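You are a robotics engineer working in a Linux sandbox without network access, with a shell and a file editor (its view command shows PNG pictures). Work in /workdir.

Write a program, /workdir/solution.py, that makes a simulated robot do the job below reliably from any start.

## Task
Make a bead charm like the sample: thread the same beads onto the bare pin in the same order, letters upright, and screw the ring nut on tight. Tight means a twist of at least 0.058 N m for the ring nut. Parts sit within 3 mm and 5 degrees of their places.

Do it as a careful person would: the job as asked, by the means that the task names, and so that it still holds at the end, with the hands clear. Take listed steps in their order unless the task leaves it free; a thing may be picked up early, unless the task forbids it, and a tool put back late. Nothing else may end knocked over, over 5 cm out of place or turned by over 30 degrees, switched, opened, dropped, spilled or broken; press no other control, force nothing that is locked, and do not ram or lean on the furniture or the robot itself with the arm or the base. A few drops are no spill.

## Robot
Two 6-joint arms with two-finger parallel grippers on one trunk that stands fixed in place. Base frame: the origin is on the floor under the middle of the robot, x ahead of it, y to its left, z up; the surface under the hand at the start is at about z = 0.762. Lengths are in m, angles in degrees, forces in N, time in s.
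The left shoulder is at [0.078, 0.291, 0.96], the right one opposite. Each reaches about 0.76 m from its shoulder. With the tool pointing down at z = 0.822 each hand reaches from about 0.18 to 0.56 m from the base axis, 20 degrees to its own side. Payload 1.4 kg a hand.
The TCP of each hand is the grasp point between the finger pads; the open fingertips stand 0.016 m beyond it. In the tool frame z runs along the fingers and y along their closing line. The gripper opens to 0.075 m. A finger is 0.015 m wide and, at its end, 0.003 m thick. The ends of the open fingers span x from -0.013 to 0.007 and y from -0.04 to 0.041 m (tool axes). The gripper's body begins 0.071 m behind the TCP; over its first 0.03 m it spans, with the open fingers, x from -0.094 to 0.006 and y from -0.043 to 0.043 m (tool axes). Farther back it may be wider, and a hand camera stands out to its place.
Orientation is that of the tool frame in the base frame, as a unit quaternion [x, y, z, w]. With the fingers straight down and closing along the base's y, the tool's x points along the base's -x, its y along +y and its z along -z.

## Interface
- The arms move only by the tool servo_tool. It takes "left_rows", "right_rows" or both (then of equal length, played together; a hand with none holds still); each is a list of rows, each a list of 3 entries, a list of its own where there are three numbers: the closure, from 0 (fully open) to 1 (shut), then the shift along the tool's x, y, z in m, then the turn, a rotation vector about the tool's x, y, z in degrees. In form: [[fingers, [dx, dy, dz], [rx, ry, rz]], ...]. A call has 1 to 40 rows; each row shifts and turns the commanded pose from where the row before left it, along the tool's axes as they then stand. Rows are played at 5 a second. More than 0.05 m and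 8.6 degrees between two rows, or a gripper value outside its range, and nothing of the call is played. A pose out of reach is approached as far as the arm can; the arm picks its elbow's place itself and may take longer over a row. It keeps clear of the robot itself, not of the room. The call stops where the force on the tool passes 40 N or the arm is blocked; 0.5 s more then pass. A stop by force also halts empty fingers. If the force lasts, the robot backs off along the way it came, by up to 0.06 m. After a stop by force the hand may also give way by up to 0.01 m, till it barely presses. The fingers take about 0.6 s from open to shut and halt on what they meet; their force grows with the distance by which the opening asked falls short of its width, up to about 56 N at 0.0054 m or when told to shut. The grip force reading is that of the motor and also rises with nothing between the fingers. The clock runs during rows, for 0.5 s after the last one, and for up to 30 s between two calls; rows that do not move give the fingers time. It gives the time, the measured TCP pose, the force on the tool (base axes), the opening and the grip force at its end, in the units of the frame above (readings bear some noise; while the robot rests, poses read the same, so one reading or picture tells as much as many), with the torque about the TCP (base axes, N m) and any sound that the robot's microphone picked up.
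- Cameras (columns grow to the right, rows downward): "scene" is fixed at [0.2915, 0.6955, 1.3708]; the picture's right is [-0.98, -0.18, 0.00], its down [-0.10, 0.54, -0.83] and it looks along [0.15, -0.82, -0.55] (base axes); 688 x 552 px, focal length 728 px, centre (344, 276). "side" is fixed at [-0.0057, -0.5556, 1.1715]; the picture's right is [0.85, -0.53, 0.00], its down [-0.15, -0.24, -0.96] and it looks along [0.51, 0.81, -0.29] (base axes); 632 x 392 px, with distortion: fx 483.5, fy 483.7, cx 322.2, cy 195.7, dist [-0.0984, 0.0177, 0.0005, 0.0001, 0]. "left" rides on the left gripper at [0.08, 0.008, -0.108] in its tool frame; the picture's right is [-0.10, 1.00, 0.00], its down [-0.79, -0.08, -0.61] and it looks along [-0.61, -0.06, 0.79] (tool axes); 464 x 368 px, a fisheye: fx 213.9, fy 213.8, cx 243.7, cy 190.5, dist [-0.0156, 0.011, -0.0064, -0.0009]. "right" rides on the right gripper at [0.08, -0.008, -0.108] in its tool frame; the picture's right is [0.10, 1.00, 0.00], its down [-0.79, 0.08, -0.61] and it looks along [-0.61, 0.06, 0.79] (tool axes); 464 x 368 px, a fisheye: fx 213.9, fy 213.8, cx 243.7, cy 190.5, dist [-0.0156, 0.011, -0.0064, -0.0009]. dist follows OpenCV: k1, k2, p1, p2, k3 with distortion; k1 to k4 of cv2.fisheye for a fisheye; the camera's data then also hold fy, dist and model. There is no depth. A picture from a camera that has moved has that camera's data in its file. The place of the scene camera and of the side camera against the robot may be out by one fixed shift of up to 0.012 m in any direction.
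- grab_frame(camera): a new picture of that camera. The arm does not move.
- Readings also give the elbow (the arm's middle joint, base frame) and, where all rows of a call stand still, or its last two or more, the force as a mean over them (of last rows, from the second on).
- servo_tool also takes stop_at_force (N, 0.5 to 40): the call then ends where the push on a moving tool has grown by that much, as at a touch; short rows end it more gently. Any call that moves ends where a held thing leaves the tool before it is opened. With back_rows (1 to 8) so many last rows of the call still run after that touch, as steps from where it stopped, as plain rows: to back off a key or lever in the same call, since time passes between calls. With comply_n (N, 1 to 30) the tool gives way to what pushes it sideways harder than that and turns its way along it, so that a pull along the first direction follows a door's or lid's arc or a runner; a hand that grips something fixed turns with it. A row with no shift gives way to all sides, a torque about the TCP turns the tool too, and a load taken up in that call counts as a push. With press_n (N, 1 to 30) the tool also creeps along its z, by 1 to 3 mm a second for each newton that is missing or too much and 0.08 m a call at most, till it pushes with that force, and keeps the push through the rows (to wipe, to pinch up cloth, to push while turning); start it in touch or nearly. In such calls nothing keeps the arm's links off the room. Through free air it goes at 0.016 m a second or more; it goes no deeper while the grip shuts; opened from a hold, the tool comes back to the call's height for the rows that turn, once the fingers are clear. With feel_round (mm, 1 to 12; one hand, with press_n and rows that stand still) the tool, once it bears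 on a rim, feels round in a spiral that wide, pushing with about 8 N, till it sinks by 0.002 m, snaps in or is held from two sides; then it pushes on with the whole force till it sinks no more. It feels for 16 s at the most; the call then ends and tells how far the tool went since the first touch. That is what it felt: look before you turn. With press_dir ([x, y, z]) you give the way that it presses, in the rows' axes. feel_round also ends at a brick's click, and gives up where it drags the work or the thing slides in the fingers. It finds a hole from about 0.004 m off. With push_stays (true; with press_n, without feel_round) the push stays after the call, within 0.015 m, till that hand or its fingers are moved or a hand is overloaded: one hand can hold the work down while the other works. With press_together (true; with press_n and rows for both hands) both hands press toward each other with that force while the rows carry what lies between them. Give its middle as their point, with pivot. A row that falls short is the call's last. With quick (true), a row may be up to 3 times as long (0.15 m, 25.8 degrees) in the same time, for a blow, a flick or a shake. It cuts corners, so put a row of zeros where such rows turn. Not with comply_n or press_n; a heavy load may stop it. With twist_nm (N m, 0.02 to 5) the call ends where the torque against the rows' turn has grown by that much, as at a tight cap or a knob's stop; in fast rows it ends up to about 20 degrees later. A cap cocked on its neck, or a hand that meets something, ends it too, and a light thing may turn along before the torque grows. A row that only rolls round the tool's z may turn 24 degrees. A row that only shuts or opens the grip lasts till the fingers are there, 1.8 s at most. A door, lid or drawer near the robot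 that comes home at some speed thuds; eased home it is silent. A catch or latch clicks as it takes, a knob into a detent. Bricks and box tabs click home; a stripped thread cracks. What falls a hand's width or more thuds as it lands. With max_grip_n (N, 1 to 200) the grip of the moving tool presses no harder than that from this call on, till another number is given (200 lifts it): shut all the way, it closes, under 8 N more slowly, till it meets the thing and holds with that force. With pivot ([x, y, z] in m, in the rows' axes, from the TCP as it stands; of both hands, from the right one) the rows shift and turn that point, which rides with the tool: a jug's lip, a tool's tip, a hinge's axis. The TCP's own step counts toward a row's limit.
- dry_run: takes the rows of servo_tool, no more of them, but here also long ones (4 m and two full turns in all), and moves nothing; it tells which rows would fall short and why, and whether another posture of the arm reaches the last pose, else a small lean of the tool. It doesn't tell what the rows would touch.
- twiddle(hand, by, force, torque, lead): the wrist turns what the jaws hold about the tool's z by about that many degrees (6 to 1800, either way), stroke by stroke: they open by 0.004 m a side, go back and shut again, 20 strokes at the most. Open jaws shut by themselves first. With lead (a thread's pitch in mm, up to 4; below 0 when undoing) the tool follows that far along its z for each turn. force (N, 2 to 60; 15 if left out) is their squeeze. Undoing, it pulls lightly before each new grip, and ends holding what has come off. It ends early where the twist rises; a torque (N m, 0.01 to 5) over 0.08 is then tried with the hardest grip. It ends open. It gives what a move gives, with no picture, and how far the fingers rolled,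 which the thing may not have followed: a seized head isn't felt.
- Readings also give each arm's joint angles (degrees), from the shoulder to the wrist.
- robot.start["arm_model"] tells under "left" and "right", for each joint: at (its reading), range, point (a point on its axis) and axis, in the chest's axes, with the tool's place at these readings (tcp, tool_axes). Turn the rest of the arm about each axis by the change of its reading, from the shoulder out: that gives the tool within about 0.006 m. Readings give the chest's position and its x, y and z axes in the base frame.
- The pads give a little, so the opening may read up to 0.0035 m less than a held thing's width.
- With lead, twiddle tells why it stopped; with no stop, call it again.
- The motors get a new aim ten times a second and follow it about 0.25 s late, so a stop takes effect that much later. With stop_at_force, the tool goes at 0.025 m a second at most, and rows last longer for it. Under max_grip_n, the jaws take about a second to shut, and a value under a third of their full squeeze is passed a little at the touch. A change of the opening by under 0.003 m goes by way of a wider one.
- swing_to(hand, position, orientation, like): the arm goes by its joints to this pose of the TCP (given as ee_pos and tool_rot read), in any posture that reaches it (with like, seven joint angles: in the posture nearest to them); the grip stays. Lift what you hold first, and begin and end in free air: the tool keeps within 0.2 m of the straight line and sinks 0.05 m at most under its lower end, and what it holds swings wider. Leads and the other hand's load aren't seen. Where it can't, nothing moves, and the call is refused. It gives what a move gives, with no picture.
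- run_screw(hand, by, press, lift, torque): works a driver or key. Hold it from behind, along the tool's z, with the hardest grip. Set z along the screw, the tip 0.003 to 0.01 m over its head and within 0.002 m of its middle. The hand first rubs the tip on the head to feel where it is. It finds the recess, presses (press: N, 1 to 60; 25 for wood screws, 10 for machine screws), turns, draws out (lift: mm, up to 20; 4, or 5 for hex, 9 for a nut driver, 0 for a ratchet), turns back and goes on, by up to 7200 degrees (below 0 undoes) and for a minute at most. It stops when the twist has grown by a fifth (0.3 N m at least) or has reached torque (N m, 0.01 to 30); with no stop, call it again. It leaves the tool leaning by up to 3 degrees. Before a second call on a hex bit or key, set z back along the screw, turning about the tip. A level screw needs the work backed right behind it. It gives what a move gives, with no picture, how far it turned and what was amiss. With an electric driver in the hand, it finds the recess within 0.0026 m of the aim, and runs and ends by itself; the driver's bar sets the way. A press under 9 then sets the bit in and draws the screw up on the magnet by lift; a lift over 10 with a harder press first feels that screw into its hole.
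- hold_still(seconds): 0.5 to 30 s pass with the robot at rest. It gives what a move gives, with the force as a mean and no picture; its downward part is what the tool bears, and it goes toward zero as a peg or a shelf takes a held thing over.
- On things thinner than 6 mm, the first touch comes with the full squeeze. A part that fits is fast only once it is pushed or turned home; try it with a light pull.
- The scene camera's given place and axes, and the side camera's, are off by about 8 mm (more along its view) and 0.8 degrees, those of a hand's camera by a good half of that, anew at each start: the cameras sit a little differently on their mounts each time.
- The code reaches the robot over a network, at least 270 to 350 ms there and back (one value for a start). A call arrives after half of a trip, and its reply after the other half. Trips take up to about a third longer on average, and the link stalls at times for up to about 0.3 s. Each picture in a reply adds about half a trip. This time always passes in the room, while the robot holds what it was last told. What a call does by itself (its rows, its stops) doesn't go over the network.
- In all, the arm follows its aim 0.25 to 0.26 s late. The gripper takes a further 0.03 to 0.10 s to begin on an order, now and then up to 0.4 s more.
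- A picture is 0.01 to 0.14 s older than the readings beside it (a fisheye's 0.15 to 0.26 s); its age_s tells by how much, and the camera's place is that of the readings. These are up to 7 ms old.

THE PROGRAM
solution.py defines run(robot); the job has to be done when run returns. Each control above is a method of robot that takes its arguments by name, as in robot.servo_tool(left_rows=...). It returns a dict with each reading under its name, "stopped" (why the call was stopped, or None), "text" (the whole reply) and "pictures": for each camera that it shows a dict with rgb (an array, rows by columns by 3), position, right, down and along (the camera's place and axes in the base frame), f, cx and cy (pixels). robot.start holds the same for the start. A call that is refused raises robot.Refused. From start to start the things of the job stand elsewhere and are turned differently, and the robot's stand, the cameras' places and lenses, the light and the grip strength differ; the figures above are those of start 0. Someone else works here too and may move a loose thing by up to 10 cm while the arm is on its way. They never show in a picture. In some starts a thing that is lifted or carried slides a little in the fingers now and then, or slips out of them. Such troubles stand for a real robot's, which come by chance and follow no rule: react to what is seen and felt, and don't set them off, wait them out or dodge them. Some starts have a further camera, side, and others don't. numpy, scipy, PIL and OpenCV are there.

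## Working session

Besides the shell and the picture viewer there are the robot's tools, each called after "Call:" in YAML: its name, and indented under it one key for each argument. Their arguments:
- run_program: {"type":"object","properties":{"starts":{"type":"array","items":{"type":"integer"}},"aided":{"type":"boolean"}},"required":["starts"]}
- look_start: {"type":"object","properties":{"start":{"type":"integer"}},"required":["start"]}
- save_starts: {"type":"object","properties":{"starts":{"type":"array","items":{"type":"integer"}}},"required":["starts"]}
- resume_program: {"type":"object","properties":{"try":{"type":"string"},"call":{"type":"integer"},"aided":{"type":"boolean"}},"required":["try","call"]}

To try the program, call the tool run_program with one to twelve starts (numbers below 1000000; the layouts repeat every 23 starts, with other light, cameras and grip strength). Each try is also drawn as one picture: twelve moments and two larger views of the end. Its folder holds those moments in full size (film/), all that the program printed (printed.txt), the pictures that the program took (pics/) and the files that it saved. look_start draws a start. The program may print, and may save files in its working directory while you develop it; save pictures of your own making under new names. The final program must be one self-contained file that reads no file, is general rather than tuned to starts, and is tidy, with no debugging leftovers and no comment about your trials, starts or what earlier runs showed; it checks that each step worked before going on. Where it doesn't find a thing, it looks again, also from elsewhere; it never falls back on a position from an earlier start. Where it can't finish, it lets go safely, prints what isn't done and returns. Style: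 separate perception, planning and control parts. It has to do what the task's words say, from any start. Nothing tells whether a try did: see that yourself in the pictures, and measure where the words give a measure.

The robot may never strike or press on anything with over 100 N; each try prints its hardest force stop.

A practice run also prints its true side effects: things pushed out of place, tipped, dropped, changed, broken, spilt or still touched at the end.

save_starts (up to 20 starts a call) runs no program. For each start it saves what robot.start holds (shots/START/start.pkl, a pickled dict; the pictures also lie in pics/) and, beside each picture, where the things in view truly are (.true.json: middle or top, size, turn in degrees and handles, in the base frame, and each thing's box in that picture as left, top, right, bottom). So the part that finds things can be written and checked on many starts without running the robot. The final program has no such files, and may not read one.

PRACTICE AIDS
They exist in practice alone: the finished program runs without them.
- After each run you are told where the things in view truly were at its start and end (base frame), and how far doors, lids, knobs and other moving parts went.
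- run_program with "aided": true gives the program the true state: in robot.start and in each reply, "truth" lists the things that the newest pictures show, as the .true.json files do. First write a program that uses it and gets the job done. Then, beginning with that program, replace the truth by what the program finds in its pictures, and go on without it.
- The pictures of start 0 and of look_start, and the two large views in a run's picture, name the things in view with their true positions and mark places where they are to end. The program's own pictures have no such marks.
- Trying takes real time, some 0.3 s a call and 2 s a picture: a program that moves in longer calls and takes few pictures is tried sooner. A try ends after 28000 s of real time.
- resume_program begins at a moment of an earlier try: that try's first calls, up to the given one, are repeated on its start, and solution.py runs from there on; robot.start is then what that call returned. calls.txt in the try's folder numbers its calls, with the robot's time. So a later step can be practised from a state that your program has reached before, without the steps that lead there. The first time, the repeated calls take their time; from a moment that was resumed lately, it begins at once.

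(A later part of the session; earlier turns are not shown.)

View /workdir/runs/027_start8/film.png

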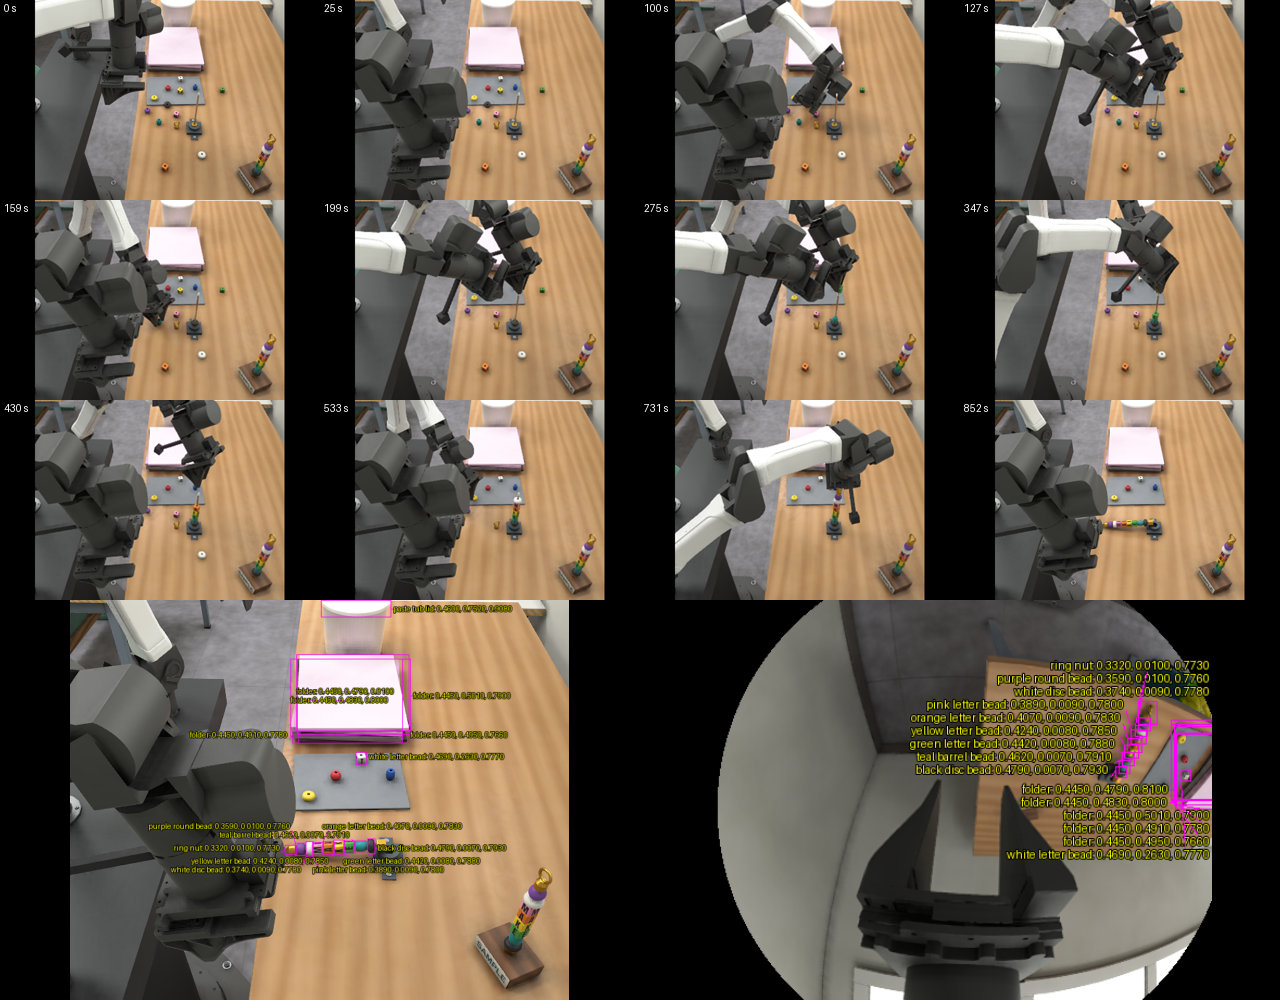

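```bash
cd /workdir; wc -l src/*.py; cat src/00_head.py src/10_known.py src/12_arm.py
```

```text
   111 src/00_head.py
   143 src/10_known.py
    75 src/12_arm.py
   208 src/20_view.py
   405 src/24_match.py
   142 src/30_gauge.py
   347 src/32_chart.py
   398 src/40_plan.py
   169 src/50_control.py
   496 src/60_job.py
  2494 total
"""Copy a sample bead charm: thread its beads onto the bare pin and screw the ring nut on.

The file has four parts: what is known beforehand, perception, planning and control; the job
at the end ties them together.  Lengths are in m and angles in degrees, in the base frame.
"""
from contextlib import suppress
from dataclasses import dataclass, field, replace
from functools import cached_property, partial
from itertools import islice, permutations, product
from operator import itemgetter

import cv2
import numpy as np
from scipy import ndimage
from scipy.linalg import block_diag
from scipy.optimize import least_squares
from scipy.spatial.transform import Rotation

# ======================================================================================
# Geometry
# ======================================================================================

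MM = 0.001
EX, EY, UP = np.eye(3)


def unit(v):
    return v / np.maximum(np.linalg.norm(v, axis=-1, keepdims=True), 1e-12)


def norm(v):
    return float(np.linalg.norm(v))


def from_rotvec(v):
    return Rotation.from_rotvec(np.reshape(v, (-1, 3)), degrees=True).as_matrix().reshape(np.shape(v) + (3,))


def to_rotvec(R):
    return Rotation.from_matrix(R).as_rotvec(degrees=True)


def turn(axis, degrees):
    return from_rotvec(np.multiply.outer(degrees, axis))


def angle_between(a, b):
    return float(np.degrees(np.arccos(np.clip(unit(a) @ unit(b), -1, 1))))


def shortest_turn(a, b):
    """The smallest rotation that takes direction a to direction b."""
    axis = np.cross(a, b)
    return turn(unit(axis if norm(axis) > 1e-9 else np.cross(a, [0.6, 0.8, 0.0])), angle_between(a, b))


def heading(v):
    return float(np.degrees(np.arctan2(v[1], v[0])))


def level(azimuth):
    return turn(UP, azimuth) @ EX


def wrap(angle, period=360.0):
    return (angle + period / 2) % period - period / 2


def tool_frame(azimuth, lean, roll=0):
    """Tool axes with the fingers leaning from straight down toward the azimuth, and a closing line that rises by `roll`."""
    return turn(UP, azimuth) @ turn(EX, roll) @ turn(EY, -np.asarray(lean)) @ np.diag([-1.0, 1.0, -1.0])


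def azimuth_of(pose):
    return np.degrees(np.arctan2(-pose.R[..., 0, 1], pose.R[..., 1, 1]))


@dataclass
class Pose:
    """A place and an orientation, or a stack of them."""
    p: np.ndarray
    R: np.ndarray = field(default_factory=lambda: np.eye(3))

    def __matmul__(self, other):
        return Pose(self.p + (self.R @ other.p[..., None])[..., 0], self.R @ other.R)

    def __getitem__(self, index):
        return Pose(self.p[index], self.R[index])

    def inverse(self):
        back = np.swapaxes(self.R, -1, -2)
        return Pose(-(back @ self.p[..., None])[..., 0], back)

    def apply(self, points):
        return np.asarray(points) @ np.swapaxes(self.R, -1, -2) + (self.p[:, None] if self.p.ndim > 1 else self.p)

    def shifted(self, by):
        return Pose(self.p + by, self.R)

    def turned(self, R, about):
        return Pose(about + R @ (self.p - about), R @ self.R)

    def toward(self, other, share):
        return Pose(self.p + np.multiply.outer(share, other.p - self.p),
                    turn(to_rotvec(other.R @ self.R.T), share) @ self.R)

    @property
    def axis(self):
        return self.R[..., 2]


# ======================================================================================
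# Known beforehand: the kit's parts
# ======================================================================================

TABLE_Z = 0.762
BOARD_Z = TABLE_Z + 6 * MM
COLLAR_Z = TABLE_Z + 25 * MM
PIN_FOOT_Z = TABLE_Z + 28 * MM
PIN_TIP_Z = TABLE_Z + 174 * MM
SAMPLE_FOOT_Z = TABLE_Z + 37 * MM
STACK_LENGTH = 137 * MM
CRUISE_Z = TABLE_Z + 270 * MM
PIN_RADIUS = 2.4 * MM
THREAD_RADIUS, THREAD_LENGTH, THREAD_PITCH = 2 * MM, 11 * MM, 0.8 * MM
NUT_SET_Z = PIN_TIP_Z + 13 * MM
RING_MIDDLE, RING_RADIUS, WIRE_RADIUS = 6.2 * MM * UP, 9.3 * MM, 2.1 * MM


def lathe(profile, count=20):
    """Points on a body of revolution, from pairs of radius and height in mm."""
    radii, heights = np.transpose(profile)
    return MM * (level(np.arange(count) * 360 / count) * radii[:, None, None] + heights[:, None, None] * UP).reshape(-1, 3)


def on_ends(radius, height, ends=(-1, 1)):
    """Round marks on a part's ends, each as an outward normal and a stack of convex polygons."""
    return tuple((end * UP, lathe([(radius, end * height / 2)], 14)[None]) for end in ends)


def on_cube(polygons, ends=()):
    """Flat polygons, in mm from the middle of a face, as marks on the four sides of a letter bead."""
    turns = [turn(UP, azimuth) for azimuth in (0, 90, 180, 270)] + [turn(EY, -90 * end) for end in ends]
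    return tuple((R @ EX, MM * np.insert(np.array(polygons, float), 0, 9, axis=-1) @ R.T) for R in turns)


@dataclass(frozen=True, eq=False)
class Shape:
    """A part's form about its middle, with z along its hole: convex pieces, a wire's middle line and flat faces."""
    name: str
    height: float
    width: float
    pieces: tuple
    wire: np.ndarray = None
    faces: tuple = ()
    centroid: np.ndarray = field(default_factory=lambda: np.zeros(3))

    @classmethod
    def turned(cls, name, *profile, faces=()):
        """A bead with equal ends, from the upper half of its profile."""
        points = lathe(np.vstack([profile, np.multiply(profile, (1, -1))]))
        return cls(name, 2 * profile[0][1] * MM, 2 * profile[-1][0] * MM, (points,), faces=faces)

    @cached_property
    def points(self):
        if self.wire is None:
            return np.vstack(self.pieces)
        return np.vstack([*self.pieces, (self.wire[:, None] + WIRE_RADIUS * np.r_[np.eye(3), -np.eye(3)]).reshape(-1, 3)])

    @cached_property
    def radius(self):
        return np.linalg.norm(self.points, axis=1).max()

    @property
    def foot(self):
        return -self.height / 2 * UP

    @property
    def handle(self):
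        """Where the fingers hold it."""
        return RING_MIDDLE if self.wire is not None else np.zeros(3)

    @property
    def is_round(self):
        """Whether it is the same all round and either way up."""
        return self.name in ("disc", "round", "barrel")

    def depth(self, R):
        """How far the part reaches below its middle when it is turned like this."""
        return -(self.points @ R[2]).min()


DISC = Shape.turned("disc", (7.3, 6), (9.3, 5.2), (11.6, 3.7), (12.6, 1.8), (13, 0))
ROUND = Shape.turned("round", (5.1, 9.5), (7.7, 7.6), (9.6, 5.2), (10.6, 2.7), (11, 0))
BARREL = Shape.turned("barrel", (7, 11), (8, 8.8), (8.9, 6), (9.35, 3), (9.5, 0), faces=on_ends(7, 22))
CUBE = Shape("letter", 18 * MM, 18 * MM,
             (MM * np.vstack([(7.3 + 1.7 * unit(np.indices((2, 2, 2)).T.reshape(-1, 3))) * corner
                              for corner in product((-1, 1), repeat=3)]),),
             faces=on_cube([[(-8.3, -8.3), (8.3, -8.3), (8.3, 8.3), (-8.3, 8.3)]], ends=(-1, 1)))
NUT = Shape("nut", 35 * MM, 23 * MM, (lathe([(8, -17.5), (8, -7)]), lathe([(8, -7), (3.1, -2)])),
            RING_MIDDLE + RING_RADIUS * turn(EY, np.arange(0, 360, 9)) @ EX, centroid=-4.5 * MM * UP)

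# log(R/G), log(B/G) and log brightness, each against that of the table top
COLOURS = {
    "black": (-0.22, 0.31, -0.85), "white": (-0.23, 0.27, 0.45), "teal": (-0.92, 0.25, -0.50),
    "green": (-0.76, -0.28, -0.30), "yellow": (-0.11, -0.66, 0.10), "orange": (0.28, -0.34, -0.15),
    "pink": (0.18, 0.48, 0.15), "purple": (0.13, 0.88, -0.20), "red": (0.69, 0.40, -0.35),
    "blue": (-0.65, 0.90, -0.50), "gold": (0.06, -0.55, -0.20),
}
WOOD, BOARD, PAPER = (0.0, 0.0, 0.0), (-0.27, 0.35, 0.0), (-0.14, 0.39, 0.48)
HUES = {name: ("warm" if name in ("yellow", "orange", "gold") else name) for name in COLOURS}

# The two ends of each stroke of a letter, in mm from the middle of a face
LETTERS = {
    "A": [(-2.8, -6, -0.7, 6.4), (2.8, -6, 0.7, 6.4), (-0.8, -2.7, 0.8, -2.7)],
    "E": [(-1.7, -6, -1.7, 6.4), (-0.6, 5.3, 2.7, 5.3), (-0.4, 0.2, 2.5, 0.2), (-0.4, -5, 2.7, -5)],
    "K": [(-2.1, -6, -2.1, 6.6), (-0.2, 0.5, 2.2, 6.6), (0.3, 1, 2.6, -5.8)],
    "M": [(-4.1, -6.2, -4, 6.4), (4.2, -6.2, 4, 6.4), (-2.4, 6.4, -0.1, -6), (2.4, 6.4, 0.2, -6)],
    "T": [(-3, 5.5, 3, 5.5), (0, 4.4, 0, -5.8)],
}


@dataclass(frozen=True, eq=False)
class Kind:
    colour: str
    shape: Shape
    letter: str = ""

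    def __str__(self):
        return "ring nut" if self.shape is NUT else f"{self.colour} {self.shape.name} bead"

    @cached_property
    def dark_marks(self):
        """The holes and the letters."""
        holes = on_ends(3, self.shape.height / MM, (-1,) if self.shape is NUT else (-1, 1))
        if not self.letter:
            return holes
        lines = np.reshape(LETTERS[self.letter], (-1, 2, 2))
        aside = 1.25 * unit(lines[:, 1] - lines[:, 0])[:, None, ::-1] * (1, -1)
        return holes + on_cube(np.concatenate([lines + aside, lines[:, ::-1] - aside], axis=1))


BEADS = [
    Kind("black", DISC), Kind("white", DISC), Kind("yellow", DISC), Kind("teal", BARREL), Kind("blue", BARREL),
    Kind("purple", ROUND), Kind("red", ROUND), Kind("pink", CUBE, "M"), Kind("orange", CUBE, "A"),
    Kind("yellow", CUBE, "K"), Kind("green", CUBE, "E"), Kind("white", CUBE, "T"),
]
RING_NUT = Kind("gold", NUT)


def kinds_of(hue):
    return [kind for kind in [*BEADS, RING_NUT] if HUES[kind.colour] == hue]


# ======================================================================================
# Known beforehand: the robot's arms and hands
# ======================================================================================

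SIDES = {"left": 1, "right": -1}
STAND_FRONT, STAND_TOP = 0.175, 0.845
FULL_OPENING = 75 * MM
FINGER_FRONT = 6 * MM
FINGER_Z = MM * np.array([16, 8, 0, -8, -16, -24, -32, -42, -55])
FINGER_BACK = MM * np.array([-3.1, -12.9, -21.1, -27.6, -34.3, -41, -62, -94, -94])
FINGER_THICKNESS = MM * np.array([2.85, 4.2, 5.7, 6.95, 9.7, 13.2, 16.4, 20.6, 25])
FINGER_CORNER = np.array([FINGER_FRONT, 0, FINGER_Z[0]])


def finger_sections(opening, z):
    """The corners (inner front, outer front, inner back) of both fingers at the depths z, in tool axes."""
    back, thickness = (np.interp(-z, -FINGER_Z, row) for row in (FINGER_BACK, FINGER_THICKNESS))
    front, inner = np.full_like(z, FINGER_FRONT), np.full_like(z, opening / 2)
    recess = 0.0475 * (10.5 * MM - z)
    corners = np.array([[front, inner, z], [front, inner + thickness, z], [back, inner + recess, z]]).transpose(0, 2, 1)
    return np.array([corners, corners * (1, -1, 1)])


class Linkage:
    """One arm's kinematics: base yaw, three pitch joints, wrist yaw and tool roll."""
    AXES = np.array([UP, EY, EY, EY, EX, UP])
    LINKS = np.array([[0.02, 0, 0], [0, 0, 0.264], [-0.06, 0, 0.245], [0, 0, 0.074], [0, 0, 0], [0.044, 0, 0.1662]])
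    LIMITS = np.array([[-140, 140], [-88, 118], [2, 175], [-88, 88], [-88, 88], [-118, 118]])
    MASSES = np.array([0, 1.4, 1.0, 0.45, 0.35, 0.6])

    def __init__(self, base):
        self.base = base

    def chain(self, joints):
        """The tool's pose, and a point on each joint's axis and that axis."""
        joints = np.asarray(joints, float)
        pose, pivots, axes = Pose(np.broadcast_to(self.base, joints.shape[:-1] + (3,))), [], []
        for index, (axis, link) in enumerate(zip(self.AXES, self.LINKS)):
            R = pose.R @ turn(axis, joints[..., index])
            pivots.append(pose.p)
            axes.append(R @ axis)
            pose = Pose(pose.p + R @ link, R)
        return pose, np.stack(pivots, -2), np.stack(axes, -2)

    def tool(self, joints):
        return self.chain(joints)[0]

    def joints(self, tool):
        wrist = tool.p - tool.R @ self.LINKS[5] - self.base
        yaw = np.degrees(np.arctan2(wrist[..., 1], wrist[..., 0]))
        R = turn(UP, -yaw) @ tool.R
        pitch = np.arctan2(R[..., 0, 2], R[..., 2, 2]) % (2 * np.pi)
        out = np.hypot(wrist[..., 0], wrist[..., 1]) - self.LINKS[0, 0] - self.LINKS[3, 2] * np.sin(pitch)
        up = wrist[..., 2] - self.LINKS[3, 2] * np.cos(pitch)
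        upper, fore = norm(self.LINKS[1]), norm(self.LINKS[2])
        bend = np.arccos(np.clip((out ** 2 + up ** 2 - upper ** 2 - fore ** 2) / (2 * upper * fore), -1, 1))
        shoulder = np.arctan2(out, up) - np.arctan2(fore * np.sin(bend), upper + fore * np.cos(bend))
        elbow = bend - np.arctan2(self.LINKS[2, 0], self.LINKS[2, 2])
        rest = [shoulder, elbow, pitch - shoulder - elbow, -np.arcsin(np.clip(R[..., 1, 2], -1, 1)),
                np.arctan2(R[..., 1, 0], R[..., 1, 1])]
        return np.stack([yaw, *np.degrees(rest)], -1)

    def leeway(self, joints):
        """Degrees left to the nearest joint limit or to the stretched elbow."""
        to_limits = np.minimum(joints - self.LIMITS[:, 0], self.LIMITS[:, 1] - joints).min(-1)
        return np.minimum(to_limits, (joints[..., 2] - 24) / 2)

    def gravity_torques(self, joints):
        tool, pivots, axes = self.chain(joints)
        middles = (pivots + np.concatenate([pivots[..., 1:, :], (tool.p - 0.04 * tool.axis)[..., None, :]], -2)) / 2
        beyond = np.triu(np.ones((6, 6))) * self.MASSES
        moments = beyond @ middles - beyond.sum(1)[:, None] * pivots
        return np.sum(np.cross(moments, -9.81 * UP) * axes, -1)
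```

```bash
cd /workdir; cat src/50_control.py
```

```text
# ======================================================================================
# Control
# ======================================================================================

def read_pose(reply, side):
    return Pose(np.array(reply[f"{side}_ee_pos"]), Rotation.from_quat(reply[f"{side}_tool_rot"]).as_matrix())


class Setback(Exception):
    """A step has failed in a way that a new attempt may mend."""


@dataclass(eq=False)
class Load:
    """A part in a hand: its pose in the tool's axes and the grasp that took it."""
    kind: Kind
    inside: Pose
    grasp: Grasp

    @property
    def foot(self):
        return self.inside.apply(self.kind.shape.foot)

    @property
    def ball(self):
        return np.r_[self.inside.p, self.kind.shape.radius]


class Hand:
    """Moves one hand to true poses, making up for the arm's errors and for the friction in its joints."""
    FRICTION = np.array([0.17, 0.8, 0.55, 0.85, 0.45, 0.3])
    SLACK = np.array([0.12, 0.7, 0.3, 0.6, 0.3, 0.2])
    ROW_SHIFT, ROW_TURN, CALL_ROWS = 0.04, 7.0, 40
    TOUCH = 5.5

    def __init__(self, robot, side, gauge):
        self.robot, self.side, self.gauge = robot, side, gauge
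        start = robot.start
        self.linkage = Linkage(np.array(start["chest position"]) + (0.06, 0.3 * SIDES[side], 0))
        camera = View(start["pictures"][side], FULL_OPENING).pose
        self.model = gauge.add_arm(self.linkage, read_pose(start, side).inverse() @ camera)
        self.reply = start
        self.joints = self.linkage.joints(read_pose(start, side))
        self.lead = np.zeros(6)
        self.play = np.zeros(6)
        self.closure = 0.0
        self.load = None

    @property
    def pose(self):
        return self.model.hand(self.joints, self.play)

    @property
    def opening(self):
        return self.reply[f"{self.side}_opening"]

    @property
    def holds(self):
        """Whether the fingers stand as far apart as their load is wide."""
        shape, grasp = self.load.kind.shape, self.load.grasp
        least = shape.width - 4.5 * MM if grasp.is_square and shape is not NUT else 2 * MM
        return least < self.opening < grasp.width + (3 if grasp.is_square else 5) * MM

    @property
    def bears_down(self):
        """Whether the hand presses on something under it."""
        return self.reply[f"{self.side}_contact_force"][2] > self.TOUCH

    def _note(self, reply, commanded, may_press):
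        """Take in a reply; `lead` is how far each joint's command stands ahead of it, leaving out the sag."""
        joints = self.linkage.joints(read_pose(reply, self.side))
        self.play = self.play * np.exp(-(joints - self.joints) ** 2 / 15 ** 2)
        self.reply, self.joints = reply, joints
        most = np.inf if may_press else self.FRICTION
        self.lead = np.clip(commanded - joints, -most, most) * (not reply["stopped"])

    def _steps(self, commands):
        """The shifts and turns from each joint command to the next, and their lengths in rows."""
        poses = self.linkage.tool(commands)
        steps = poses[:-1].inverse() @ poses[1:]
        turns = to_rotvec(steps.R)
        return steps.p, turns, np.maximum(np.linalg.norm(steps.p, axis=1) / self.ROW_SHIFT,
                                          np.linalg.norm(turns, axis=1) / self.ROW_TURN)

    def _play(self, commands, may_press=False, **options):
        """Send joint commands, one to a row where they fit; gives why the arm stopped early, or None."""
        commands = np.vstack([self.joints + self.lead, commands])
        splits = (self._steps(commands)[2] / 1.15).astype(int) + 1
        commands = np.vstack([commands[0]] + [np.linspace(a, b, n + 1)[1:] for a, b, n in zip(commands, commands[1:], splits)])
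        for first in range(0, len(commands) - 1, self.CALL_ROWS):
            chunk = commands[first:first + self.CALL_ROWS + 1]
            rows = [[self.closure, shift.tolist(), rotation.tolist()] for shift, rotation, _ in zip(*self._steps(chunk))]
            reply = self.robot.servo_tool(**{f"{self.side}_rows": rows}, **options)
            self._note(reply, chunk[-1], may_press)
            if reply["stopped"]:
                return reply["stopped"]
        return None

    def follow(self, path, speed=1.0, **options):
        """Run through a dense path of joint readings, easing in and out."""
        path = np.vstack([self.joints, np.clip(path, *(Linkage.LIMITS + (1.5, -1.5)).T)])
        along = np.r_[0, np.cumsum(self._steps(path)[2] / speed + 1e-9)]
        ramp = [share for share in (0.15, 0.5) if along[-1] > 4 * share]
        shares = np.r_[ramp[1:], np.ones(max(int(np.ceil(along[-1] - sum(ramp + ramp[1:]))), 1)), ramp[::-1]]
        marks = np.r_[0, np.cumsum(shares)] * along[-1] / shares.sum()
        aims = np.column_stack([np.interp(marks, along, column) for column in path.T])
        leads, anchor = [self.lead], aims[0]
        for aim in aims[1:]:
            moved = np.abs(aim - anchor) > 0.15
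            leads.append(np.where(moved, np.sign(aim - anchor) * self.FRICTION, leads[-1]))
            anchor = np.where(moved, aim, anchor)
        return self._play((aims + leads)[1:], **options)

    def travel(self, waypoints, **options):
        """Go through waypoints given as joint readings."""
        corners = np.vstack([self.joints, waypoints])
        return self.follow(np.vstack([np.linspace(a, b, 20)[1:] for a, b in zip(corners, corners[1:])]), **options)

    def move(self, target, **options):
        """Take the hand to a true pose along a straight line."""
        line = self.pose.toward(target, np.linspace(0, 1, 12)[1:])
        return self.follow(self.model.joints(line, self.play), **options)

    def step_joints(self, change, rows=1, **options):
        """Turn some joints a little and leave the others at rest in their friction."""
        slack = self.SLACK * np.sign(change)
        lead = np.where(change * (self.lead - slack) < 0, slack, self.lead)
        return self._play(self.joints + lead + np.linspace(0, change, rows + 1)[1:], **options)

    def nudge(self, point, target, across, along, tries=7):
        """Bring a point that rides with the hand near a target, using as few of the three big joints as will do."""
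        weights = 1 / np.array([across, across, along])
        for left in range(tries, -1, -1):
            hand, pivots, axes = self.model.chain(self.joints, self.play)
            error = (target - hand.apply(point)) * weights
            arrived = norm(error[:2]) < 1 and abs(error[2]) < 1
            if arrived or not left or self.bears_down:
                return arrived
            slopes = (np.cross(np.radians(axes), hand.apply(point) - pivots) * weights).T
            choices = [np.linalg.pinv(slopes * (used + (0, 0, 0))) @ error for used in product((0, 1), repeat=3) if any(used)]
            change = min(choices, key=lambda c: norm(slopes @ c - error) ** 2 + 0.3 * np.sum(np.abs(c) > 1e-6))
            self.step_joints(change.round(6))

    def ease_off(self):
        """Stop pressing on what is under the hand."""
        for _ in range(4):
            if self.bears_down:
                self.step_joints(-0.05 * np.eye(6)[1])

    def rise(self, by):
        """Raise or lower the hand by the shoulder alone, which keeps it on a smooth line."""
        angle = np.degrees(by / norm((self.pose.p - self.linkage.base)[:2]))
        return self.step_joints(-angle * np.eye(6)[1], 3, may_press=by < 0)

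    def aim_fingers(self, opening):
        """Have the fingers go to an opening during the next move."""
        self.closure = float(np.clip(1 - opening / FULL_OPENING, 0, 1))

    def set_fingers(self, opening, rows=4, **options):
        self.aim_fingers(opening)
        self._play([self.joints + self.lead] * rows, **options)

    def shoot(self):
        view = View(self.robot.grab_frame(camera=self.side)["pictures"][self.side], self.opening)
        shot = Shot(self.model, view, self.joints, self.play)
        shot.refresh()
        return shot
```

```bash
cd /workdir; cat src/60_job.py
```

```text
# ======================================================================================
# The job
# ======================================================================================

class Unfinished(Exception):
    """The job can't be finished."""


class Job:
    # For the left hand: x, y, azimuth, lean and finger opening; the varied openings serve to calibrate the camera
    SURVEY = [(0.30, 0.28, -10, 10, 75 * MM), (0.30, 0.10, -20, 14, 30 * MM), (0.42, 0.08, -5, 35, 75 * MM),
              (0.38, 0.15, 30, 32, 10 * MM), (0.46, 0.30, -5, 35, 50 * MM), (0.44, 0.28, -65, 35, 75 * MM)]
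    WIDE_SURVEY = [(0.28, 0.20, -50, 10, FULL_OPENING), (0.36, 0.05, -40, 20, FULL_OPENING), (0.50, 0.10, -10, 25, FULL_OPENING),
                   (0.42, 0.20, 50, 20, FULL_OPENING), (0.42, 0.38, 20, 20, FULL_OPENING), (0.30, 0.36, 60, 15, FULL_OPENING)]
    ATTEMPTS, PECKS, JOGS, STROKES = 10, 10, 9, 45
    CARRY_GRIP, TWIST_GRIP = 25, 12

    def __init__(self, robot):
        self.robot, self.scene = robot, Scene()
        self.hands = [Hand(robot, side, self.scene.gauge) for side in SIDES]
        self.arms = [hand.model for hand in self.hands]
        self.last_seen, self.tried_grasps, self.used_spots = {}, [], []
        self.order, self.is_tight = None, False

    def do(self):
        self.survey()
        for kind in self.order:
            self.add(kind)
            self.scene.stack.append(kind)
        self.tighten(self.add(RING_NUT))
        self.check_charm()

    # ---- Getting about

    def hand_of(self, arm):
        return self.hands[self.arms.index(arm)]

    def other(self, hand):
        return self.hands[hand is self.hands[0]]

    def obstacles(self):
        """All that stands in the way just now."""
        return Obstacles(self.scene, postures={hand.model: hand.joints for hand in self.hands})

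    def travel(self, hand, joints):
        route = [joints]
        if self.scene.clutter is not None:
            opening = max(hand.opening, FULL_OPENING * (1 - hand.closure))
            route = plan_route(hand.model, self.obstacles(), hand.joints, joints, opening, hand.load.ball if hand.load else None)
        self.heed(hand.travel(route))
        if norm(hand.pose.p - hand.model.hand(joints).p) > 30 * MM:
            raise Setback("the arm was held back")

    @staticmethod
    def heed(stopped):
        if stopped:
            raise Setback(stopped)

    def park(self, hand):
        joints = resting_joints(hand.model)
        if np.abs(hand.joints - joints).max() > 6:
            self.travel(hand, joints)

    def go(self, hand, pose):
        """Take a hand to a pose, with the other hand out of the way."""
        self.park(self.other(hand))
        self.travel(hand, hand.model.joints(pose))

    def look(self, hand):
        shot = hand.shoot()
        self.scene.take_in([shot])
        hand.play = shot.play
        return shot

    # ---- Looking round

    def sweep(self, hand, stations):
        shots, side = [], SIDES[hand.side]
        for x, y, azimuth, lean, opening in stations:
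            hand.aim_fingers(opening)
            self.go(hand, Pose(np.array([x, side * y, CRUISE_Z]), tool_frame(side * azimuth, lean)))
            shots.append(hand.shoot())
        return shots

    def look_at(self, point, slope, count):
        """Shots of a point from several sides."""
        shots = []
        for arm, pose in islice(plan_views(self.arms, Obstacles(self.scene), point, slope), count):
            hand = self.hand_of(arm)
            hand.aim_fingers(FULL_OPENING)
            with suppress(Setback):
                self.go(hand, pose)
                shots.append(self.look(hand))
        return shots

    def survey(self):
        """Calibrate the cameras, find the pin and the parts, and read the sample."""
        scene, shots = self.scene, []
        for hand in self.hands:
            if hand.pose.p[2] < CRUISE_Z - 30 * MM:
                self.heed(hand.move(Pose(np.r_[hand.pose.p[:2], CRUISE_Z], tool_frame(hand.joints[0], 32))))
        for hand in self.hands:
            own = self.sweep(hand, self.SURVEY)
            hand.model.mount = fit_mount([shot.view for shot in own], hand.model.mount)
            for shot in own:
                shot.refresh()
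            shots += own
        if not scene.survey(shots):
            shots += [shot for hand in self.hands for shot in self.sweep(hand, self.WIDE_SURVEY)]
            if not scene.survey(shots):
                raise Unfinished("the bare pin wasn't found")
        order, evidence = read_stack([shot.view for shot in shots], scene.sample)
        if evidence < 0.1 or len(set(order)) < len(order):
            shots += self.look_at(scene.sample + STACK_LENGTH / 2 * UP, 25, 3)
            scene.sample = find_sample([shot.view for shot in shots])
            order, evidence = read_stack([shot.view for shot in shots], scene.sample)
        if evidence < -0.1:
            raise Unfinished("the sample couldn't be read")
        self.order = order

    def seek(self, kind, shots):
        self.scene.take_in(shots)
        self.scene.discover(shots, 2)
        if not self.scene.find(kind):
            self.scene.discover(shots, 1, [HUES[kind.colour]])

    def locate(self, kind):
        """A part on the table; if none is known, it is sought where it last was, and then everywhere."""
        known, last = self.scene.find(kind), self.last_seen.get(kind)
        if last is not None and not (known and (known.belief > 0.5 or norm(known.mark.place - last) < 30 * MM)):
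            self.seek(kind, self.look_at(last, 55, 3))
        for stations in (self.SURVEY, self.WIDE_SURVEY):
            if not self.scene.find(kind):
                self.seek(kind, [shot for hand in self.hands for shot in self.sweep(hand, stations)])
        if not self.scene.find(kind):
            raise Unfinished(f"the {kind} wasn't found")
        return self.scene.find(kind)

    # ---- Picking up and putting down

    def confirm(self, thing):
        """Look from a safe distance whether a doubtful thing is what it seems."""
        kind = thing.kind
        for shot in self.look_at(thing.mark.place, 55, 1):
            self.scene.inspect(shot, thing)
        return thing is self.scene.find(kind)

    def approach(self, kind):
        """Bring a hand over a part, and make sure there of what it is and how it lies."""
        scene, grasp = self.scene, None
        for _ in range(self.ATTEMPTS):
            thing = self.locate(kind)
            self.last_seen[kind] = thing.mark.place
            grasp = grasp or plan_grasp(self.arms, scene, thing, None, self.tried_grasps)
            if thing.belief < 0.6 and grasp.cost > 50 and not self.confirm(thing):
                grasp = None
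                continue
            hand = self.hand_of(grasp.arm)
            hand.aim_fingers(grasp.opening)
            self.tried_grasps.append(grasp)
            self.go(hand, grasp.pose.shifted(LOOK_HEIGHT * UP))
            shot = self.look(hand)
            scene.inspect(shot, thing)
            if thing is not scene.find(kind):
                scene.discover([shot], 1, [thing.hue])
                grasp = None
                continue
            hand.play = shot.play
            planned = self.tried_grasps.pop()
            grasp = plan_grasp(self.arms, scene, thing, planned, self.tried_grasps)
            if planned.likeness(grasp.arm, grasp.pose) > 0.2:
                self.tried_grasps.append(grasp)
                return hand, thing, grasp
        raise Setback(f"no steady view of the {kind}")

    def follow_up(self, hand, thing):
        shot = self.look(hand)
        shows = self.scene.follow_up(shot, thing)
        hand.play = shot.play
        return shows

    def pick(self, kind):
        hand, thing, grasp = self.approach(kind)
        hand.aim_fingers(grasp.opening)
        self.heed(hand.move(grasp.pose.shifted(NEAR_HEIGHT * UP), speed=0.5))
        hand.nudge(np.zeros(3), grasp.pose.p + NEAR_HEIGHT * UP, 1.5 * MM, 3 * MM)
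        if not self.follow_up(hand, thing) and sight_costs(hand.model, Obstacles(self.scene, thing), hand.pose[None], thing.pose.p) < 2:
            raise Setback(f"the {kind} is no longer between the fingers")
        grasp = grasp.brought_to(thing)
        self.heed(hand.move(grasp.pose.shifted(2 * MM * UP), speed=0.2))
        hand.nudge(np.zeros(3), grasp.pose.p + MM * UP, 1.5 * MM, 2 * MM)
        self.follow_up(hand, thing)
        grasp = grasp.brought_to(thing)
        hand.nudge(np.zeros(3), grasp.pose.p, 1.2 * MM, 1.0 * MM)
        if hand.bears_down and hand.pose.p[2] - grasp.pose.p[2] > (1 + len(self.tried_grasps)) * MM:
            raise Setback(f"the fingers can't get down to the {kind}")
        hand.ease_off()
        hand.set_fingers(0, rows=6, max_grip_n=self.CARRY_GRIP)
        hand.load = Load(kind, gripped(kind.shape, hand.pose.inverse() @ thing.pose), grasp)
        self.scene.things.remove(thing)
        self.check_load(hand)
        self.heed(hand.move(hand.pose.shifted(50 * MM * UP), speed=0.5))
        self.check_load(hand, doubt_turn=True)
        self.tried_grasps.clear()
        return hand

    def check_load(self, hand, doubt_turn=False):
        """See how the load sits in the fingers now; gives the shot."""
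        if not hand.holds:
            raise Setback(f"the {hand.load.kind} isn't held as it should be")
        load, shot = hand.load, hand.shoot()
        if load.grasp.is_square:
            load.inside = right_way_up(load.kind.shape, see_held(shot, load.kind, load.inside, doubt_turn))
        return shot

    def let_go(self, hand):
        """Open the fingers and lift them clear."""
        hand.set_fingers(max(hand.load.grasp.opening, hand.opening + 8 * MM))
        hand.load = None
        hand.move(hand.pose.shifted(40 * MM * UP), speed=0.5)

    def set_down(self, hand):
        load, scene = hand.load, self.scene
        pose = plan_set_down(hand.model, scene, load.kind.shape, load.inside, hand.pose.p, self.used_spots)
        self.used_spots.append(pose.apply(load.inside.p))
        self.go(hand, pose.shifted(LOOK_HEIGHT * UP))
        self.look(hand)
        self.heed(hand.move(pose.shifted(4 * MM * UP), speed=0.3))
        hand.nudge(np.zeros(3), pose.p, 5 * MM, MM)
        scene.note_put_down(load.kind, hand.pose @ load.inside)
        self.let_go(hand)

    def recover(self):
        """Get the hands empty and clear after a setback."""
        for hand in self.hands:
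            if hand.load:
                self.last_seen[hand.load.kind] = np.r_[hand.pose.p[:2], Scene.BEAD_Z]
            if hand.load and hand.opening > 2 * MM and hand.pose.p[2] > TABLE_Z + 35 * MM:
                hand.move(hand.pose.shifted(30 * MM * UP), speed=0.3)
                with suppress(Setback):
                    self.set_down(hand)
            if hand.load:
                self.let_go(hand)
            elif hand.pose.p[2] < CRUISE_Z - 60 * MM:
                hand.move(hand.pose.shifted(30 * MM * UP), speed=0.5)

    # ---- Threading

    def add(self, kind):
        """Get one more part onto the pin; gives the hand that did it."""
        was_at_pin, visits, self.used_spots = None, 0, []
        for _ in range(self.ATTEMPTS):
            try:
                if was_at_pin and self.is_on_pin(was_at_pin, kind):
                    return was_at_pin
                was_at_pin, hand = None, self.pick(kind)
                if not self.can_thread(hand):
                    self.set_down(hand)
                    continue
                self.go(hand, self.plan_threading(hand)[0].shifted(45 * MM * UP))
                self.check_load(hand)
                was_at_pin, visits = hand, visits + 1
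                watch = self.post_watch(hand, visits - 1)
                self.thread(hand, watch)
                if kind is RING_NUT:
                    self.start_nut(hand)
                    return hand
                if self.drop_bead(hand, watch):
                    return hand
            except Setback:
                if was_at_pin and was_at_pin.load and was_at_pin.holds:
                    was_at_pin = None
                self.recover()
        raise Unfinished(f"the {kind} couldn't be put on the pin")

    def plan_threading(self, hand):
        scene, load = self.scene, hand.load
        return plan_threading(hand.model, Obstacles(scene, scene.tip), scene.tip.place, load.kind.shape, load.inside)

    def can_thread(self, hand):
        return hand.load.grasp.is_square and self.plan_threading(hand)[1] < REGRASP_COST + 8

    def post_watch(self, hand, skip):
        """Put the other hand where its camera sees the pin's tip from aside, passing over so many of the best places."""
        scene, watcher = self.scene, self.other(hand)
        watcher.aim_fingers(FULL_OPENING)
        poses = plan_watching(watcher.model, self.obstacles(), scene.tip.place, azimuth_of(hand.pose), scene.sample)
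        for pose in islice(poses, skip, skip + 4):
            self.travel(watcher, watcher.model.joints(pose))
            view = self.look(watcher).view
            tip = scene.see_tip(view, scene.tip.place, 7 * MM)
            if tip is not None:
                return Watch(view, tip, scene.tip.place, scene.is_full, knows_height=scene.is_full)
        raise Setback("the pin's tip doesn't show from aside")

    def settle_on_pin(self, hand, shot, reach):
        """Correct a hand's pose by where its shot shows the pin's tip; tells whether it does."""
        shows = self.scene.sight_tip(shot, reach)
        self.scene.gauge.adjust([shot], (20, 8, 4))
        hand.play = shot.play
        return shows

    def hover(self, hand, watch):
        """Hold the load upright a little over the pin's tip, where both cameras see both, and take aim."""
        scene, load, azimuth = self.scene, hand.load, azimuth_of(hand.pose)
        for _ in range(4):
            if not self.can_thread(hand):
                raise Setback(f"the {load.kind} has turned in the fingers")
            self.heed(hand.move(hover_pose(load, scene.tip.place + 16 * MM * UP, azimuth), speed=0.6))
            shot = self.check_load(hand)
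            scene.take_in([shot])
            if not self.settle_on_pin(hand, shot, 9 * MM) or hand.pose.apply(load.foot)[2] < PIN_TIP_Z + 11 * MM:
                continue
            watch.aim = scene.tip.place
            self.measure(hand, watch, shot)
            shot.sight(scene.tip, shot.view.pose.inverse().apply(watch.aim), 0.3 * MM, 0.7 * MM)
            scene.gauge.adjust([shot], (20, 8, 4))
            hand.play, watch.aim = shot.play, scene.tip.place
            if angle_between(hand.pose.R @ load.inside.axis, UP) < 4:
                return
        raise Setback("no clear view of the pin's tip")

    def measure(self, hand, watch, shot=None):
        """Where the load's foot is against the pin's tip."""
        load, shot = hand.load, shot or self.check_load(hand)
        tip = self.scene.see_tip(shot.view, watch.aim, 5 * MM)
        load.inside = watch.measure(self.other(hand).shoot().view, shot, watch.aim if tip is None else tip, load.kind, load.inside)
        return hand.pose.apply(load.foot) - watch.aim

    def line_up(self, hand, watch, offset, slack):
        """Bring the load's foot to an offset from the pin's tip; gives the offset reached."""
        for leniency in (1, 1.3, 1.6, 2):
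            hand.nudge(hand.load.foot, watch.aim + offset, 0.8 * slack, 2 * MM)
            gap = self.measure(hand, watch)
            if norm((gap - offset)[:2]) < leniency * slack:
                break
        return gap

    def thread(self, hand, watch):
        """Set the load down on the pin's tip, a little elsewhere each time, until the pin goes into its hole."""
        shape = hand.load.kind.shape
        search = HoleSearch(shape)
        self.hover(hand, watch)
        for _ in range(self.PECKS):
            above = self.line_up(hand, watch, search.best() + 5 * MM * UP, 0.55 * search.catch)
            hand.rise(-above[2] - 8 * MM)
            gap = self.measure(hand, watch)
            if shape is not NUT and -9 * MM < gap[2] < -2.5 * MM:
                hand.rise(-gap[2] - THREAD_LENGTH - MM)
                gap = self.measure(hand, watch)
            if gap[2] < -(2.2 if shape is NUT else 6) * MM and norm(gap[:2]) < 4 * MM:
                return
            search.missed(above)
            hand.rise(6 * MM - gap[2])
            if angle_between(hand.pose.R @ hand.load.inside.axis, UP) > 8 or norm(gap[:2]) > 4 * MM:
                self.hover(hand, watch)
        raise Setback("the pin doesn't go into the hole")

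    def jog(self, hand, width, count):
        """Free a bead from the shoulder below the pin's thread: tap it from both sides, or take it and let it fall anew.

        Gives False if the fingers find no bead there.
        """
        middle, opening, is_there = hand.pose, hand.opening, True
        if count % 2:
            hand.set_fingers(0, rows=5, max_grip_n=self.TWIST_GRIP)
            is_there = hand.opening > width / 2
            if is_there:
                hand.move(middle.shifted(MM * (3 * UP + 3 * level(azimuth_of(middle) + 90 * (count - 1)))), speed=0.1)
            hand.set_fingers(opening)
            hand.move(middle, speed=0.1)
        else:
            hand.set_fingers(width + 3 * MM, rows=2)
            for side in (1, -1, 0):
                hand.move(middle.shifted(side * (4.5 + count / 3) * MM * middle.R[:, 1]), speed=0.1)
            hand.set_fingers(opening, rows=2)
        return is_there

    def drop_bead(self, hand, watch):
        """Let a threaded bead slide down the pin; tells whether it is seen to have done so."""
        scene, kind, may_hang = self.scene, hand.load.kind, True
        hand.set_fingers(hand.load.grasp.opening)
        for count in range(self.JOGS + 1):
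            own, aside = hand.shoot().view, self.other(hand).shoot().view
            hanging = stack_evidence([own], kind, watch.aim - THREAD_LENGTH * UP) if may_hang else -1
            is_down = stack_evidence([aside], kind, scene.stack_top) > max(hanging, 0.1)
            if is_down or count == self.JOGS or (count > 1 and hanging < -0.3):
                break
            may_hang = self.jog(hand, kind.shape.width, count)
        self.last_seen[kind] = np.r_[watch.aim[:2], Scene.BEAD_Z]
        self.let_go(hand)
        return is_down

    def is_on_pin(self, hand, kind):
        """Look whether a part that has left the hand now sits on top of the stack."""
        scene = self.scene
        azimuth = heading(scene.tip.place - hand.linkage.base)
        self.go(hand, Pose(scene.tip.place + 40 * MM * UP - 55 * MM * level(azimuth), tool_frame(azimuth, 22)))
        shot = self.look(hand)
        if kind is RING_NUT:
            scene.nut_height = NUT_SET_Z
            if scene.see_nut(shot, np.arange(0, 180, 20)) is None:
                scene.nut_height = None
            return bool(scene.nut_height)
        return (stack_evidence([shot.view], kind, scene.stack_top) > 0.1
                or stack_evidence([shot.view for shot in self.look_at(scene.stack_top, 30, 2)], kind, scene.stack_top) > 0)

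    # ---- The nut

    def ring(self):
        return np.r_[self.scene.tip.place[:2], self.scene.nut_height] + RING_MIDDLE

    def twist(self, hand, by, speed, torque):
        """Turn the hand clockwise about the pin; gives why it stopped early, or None."""
        angles = -np.linspace(0, by, 30)[1:]
        swings = Pose(self.ring() + np.outer(angles / 360, THREAD_PITCH * UP), turn(UP, angles))
        poses = swings @ hand.pose.shifted(-self.ring())
        return hand.follow(hand.model.joints(poses), speed=speed, twist_nm=torque)

    def start_nut(self, hand):
        """Turn the nut onto the thread as far as the wrist goes before letting go of it."""
        self.scene.nut_height = NUT_SET_Z
        with suppress(Setback):
            self.park(self.other(hand))
        low, _ = plan_strokes(hand.model, Obstacles(self.scene, self.scene.tip), self.ring())
        self.twist(hand, np.clip(azimuth_of(hand.pose) - low, 5, 45), 0.5, 0.15)
        hand.set_fingers(STROKE_OPENING)
        hand.load = None

    def face_ring(self, hand, azimuth, guess, doubt):
        """Swing the open hand round the nut and look; gives the azimuth of the ring's plane, within `doubt` of a guess."""
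        hand.follow(hand.model.joints(stroke_pose(self.ring(), np.linspace(azimuth_of(hand.pose), azimuth, 30))))
        shot = self.look(hand)
        self.settle_on_pin(hand, shot, 5 * MM)
        ring = self.scene.see_nut(shot, guess + np.arange(-doubt, doubt + 1, 15))
        return ring if doubt and ring is not None else guess

    def tighten(self, hand):
        """Turn the nut stroke by stroke, until it sits on the beads and twice stands up to the twist."""
        self.park(self.other(hand))
        low, high = plan_strokes(hand.model, Obstacles(self.scene, self.scene.tip), self.ring())
        ring, wary, refusals, misses = self.face_ring(hand, (low + high) / 2, azimuth_of(hand.pose), 90), 0, 0, 0
        for _ in range(self.STROKES):
            lag = (ring - high + 15) % 180 - 15
            start = high if lag < 60 or (lag < 100 and not wary) else high + lag - 180
            if abs(azimuth_of(hand.pose) - start) > 8:
                self.face_ring(hand, start, ring, 0)
            hand.nudge(np.zeros(3), stroke_pose(self.ring(), azimuth_of(hand.pose)).p, 1.2 * MM, 1.5 * MM)
            hand.set_fingers(0, rows=5, max_grip_n=self.TWIST_GRIP)
            gripping, start = hand.opening > 2 * MM, azimuth_of(hand.pose)
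            stopped = self.twist(hand, min(start - low, 40 if wary else 180), 0.25 if wary else 0.6, 0.2 if wary else 0.15)
            end, pried = azimuth_of(hand.pose), np.degrees(np.arcsin(np.clip((hand.opening - 3.5 * MM) / (17 * MM), 0, 1)))
            hand.set_fingers(STROKE_OPENING, rows=3)
            before, ring = ring, self.face_ring(hand, high, end + pried, 90 if not gripping else 30 * (pried > 8))
            advance = (before - ring + 30) % 180 - 30
            balked = "torque" in (stopped or "") or wrap(advance - (start - end), 180) < -25
            refusals = refusals + 1 if gripping and wary and balked and advance < 25 else 0
            wary, misses = 3 if balked else max(wary - 1, 0), 0 if gripping else misses + 1
            self.is_tight = refusals >= 2 and self.scene.nut_height + NUT.foot[2] < self.scene.stack_top[2] + 2.5 * MM
            if self.is_tight or misses > 2:
                break
        hand.rise(50 * MM)
        if not self.is_tight:
            raise Unfinished("the nut didn't come tight")

    # ---- The end

    def check_charm(self):
        foot = np.r_[self.scene.tip.place[:2], PIN_FOOT_Z]
        made, _ = read_stack([shot.view for shot in self.look_at(foot + STACK_LENGTH / 2 * UP, 25, 2)], foot)
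        if made != self.order:
            raise Unfinished("the charm doesn't look like the sample: " + ", ".join(map(str, made)))

    def clear_hands(self):
        for hand in self.hands:
            try:
                self.park(hand)
            except Setback as setback:
                print(f"The {hand.side} hand stopped short of its resting place: {setback}")

    def undone(self):
        if self.order is None:
            return ["the whole charm"]
        steps = [f"put on the {kind}" for kind in self.order[len(self.scene.stack):] + [RING_NUT] * (not self.scene.nut_height)]
        return steps + ["tighten the nut"] * (not self.is_tight)


def run(robot):
    job = Job(robot)
    try:
        job.do()
        print("The charm is made and its nut is tight.")
    except (Unfinished, Setback, robot.Refused) as trouble:
        job.recover()
        print(f"Stopped: {trouble}. Not done: {'; '.join(job.undone()) or 'the final check'}.")
    job.clear_hands()
```

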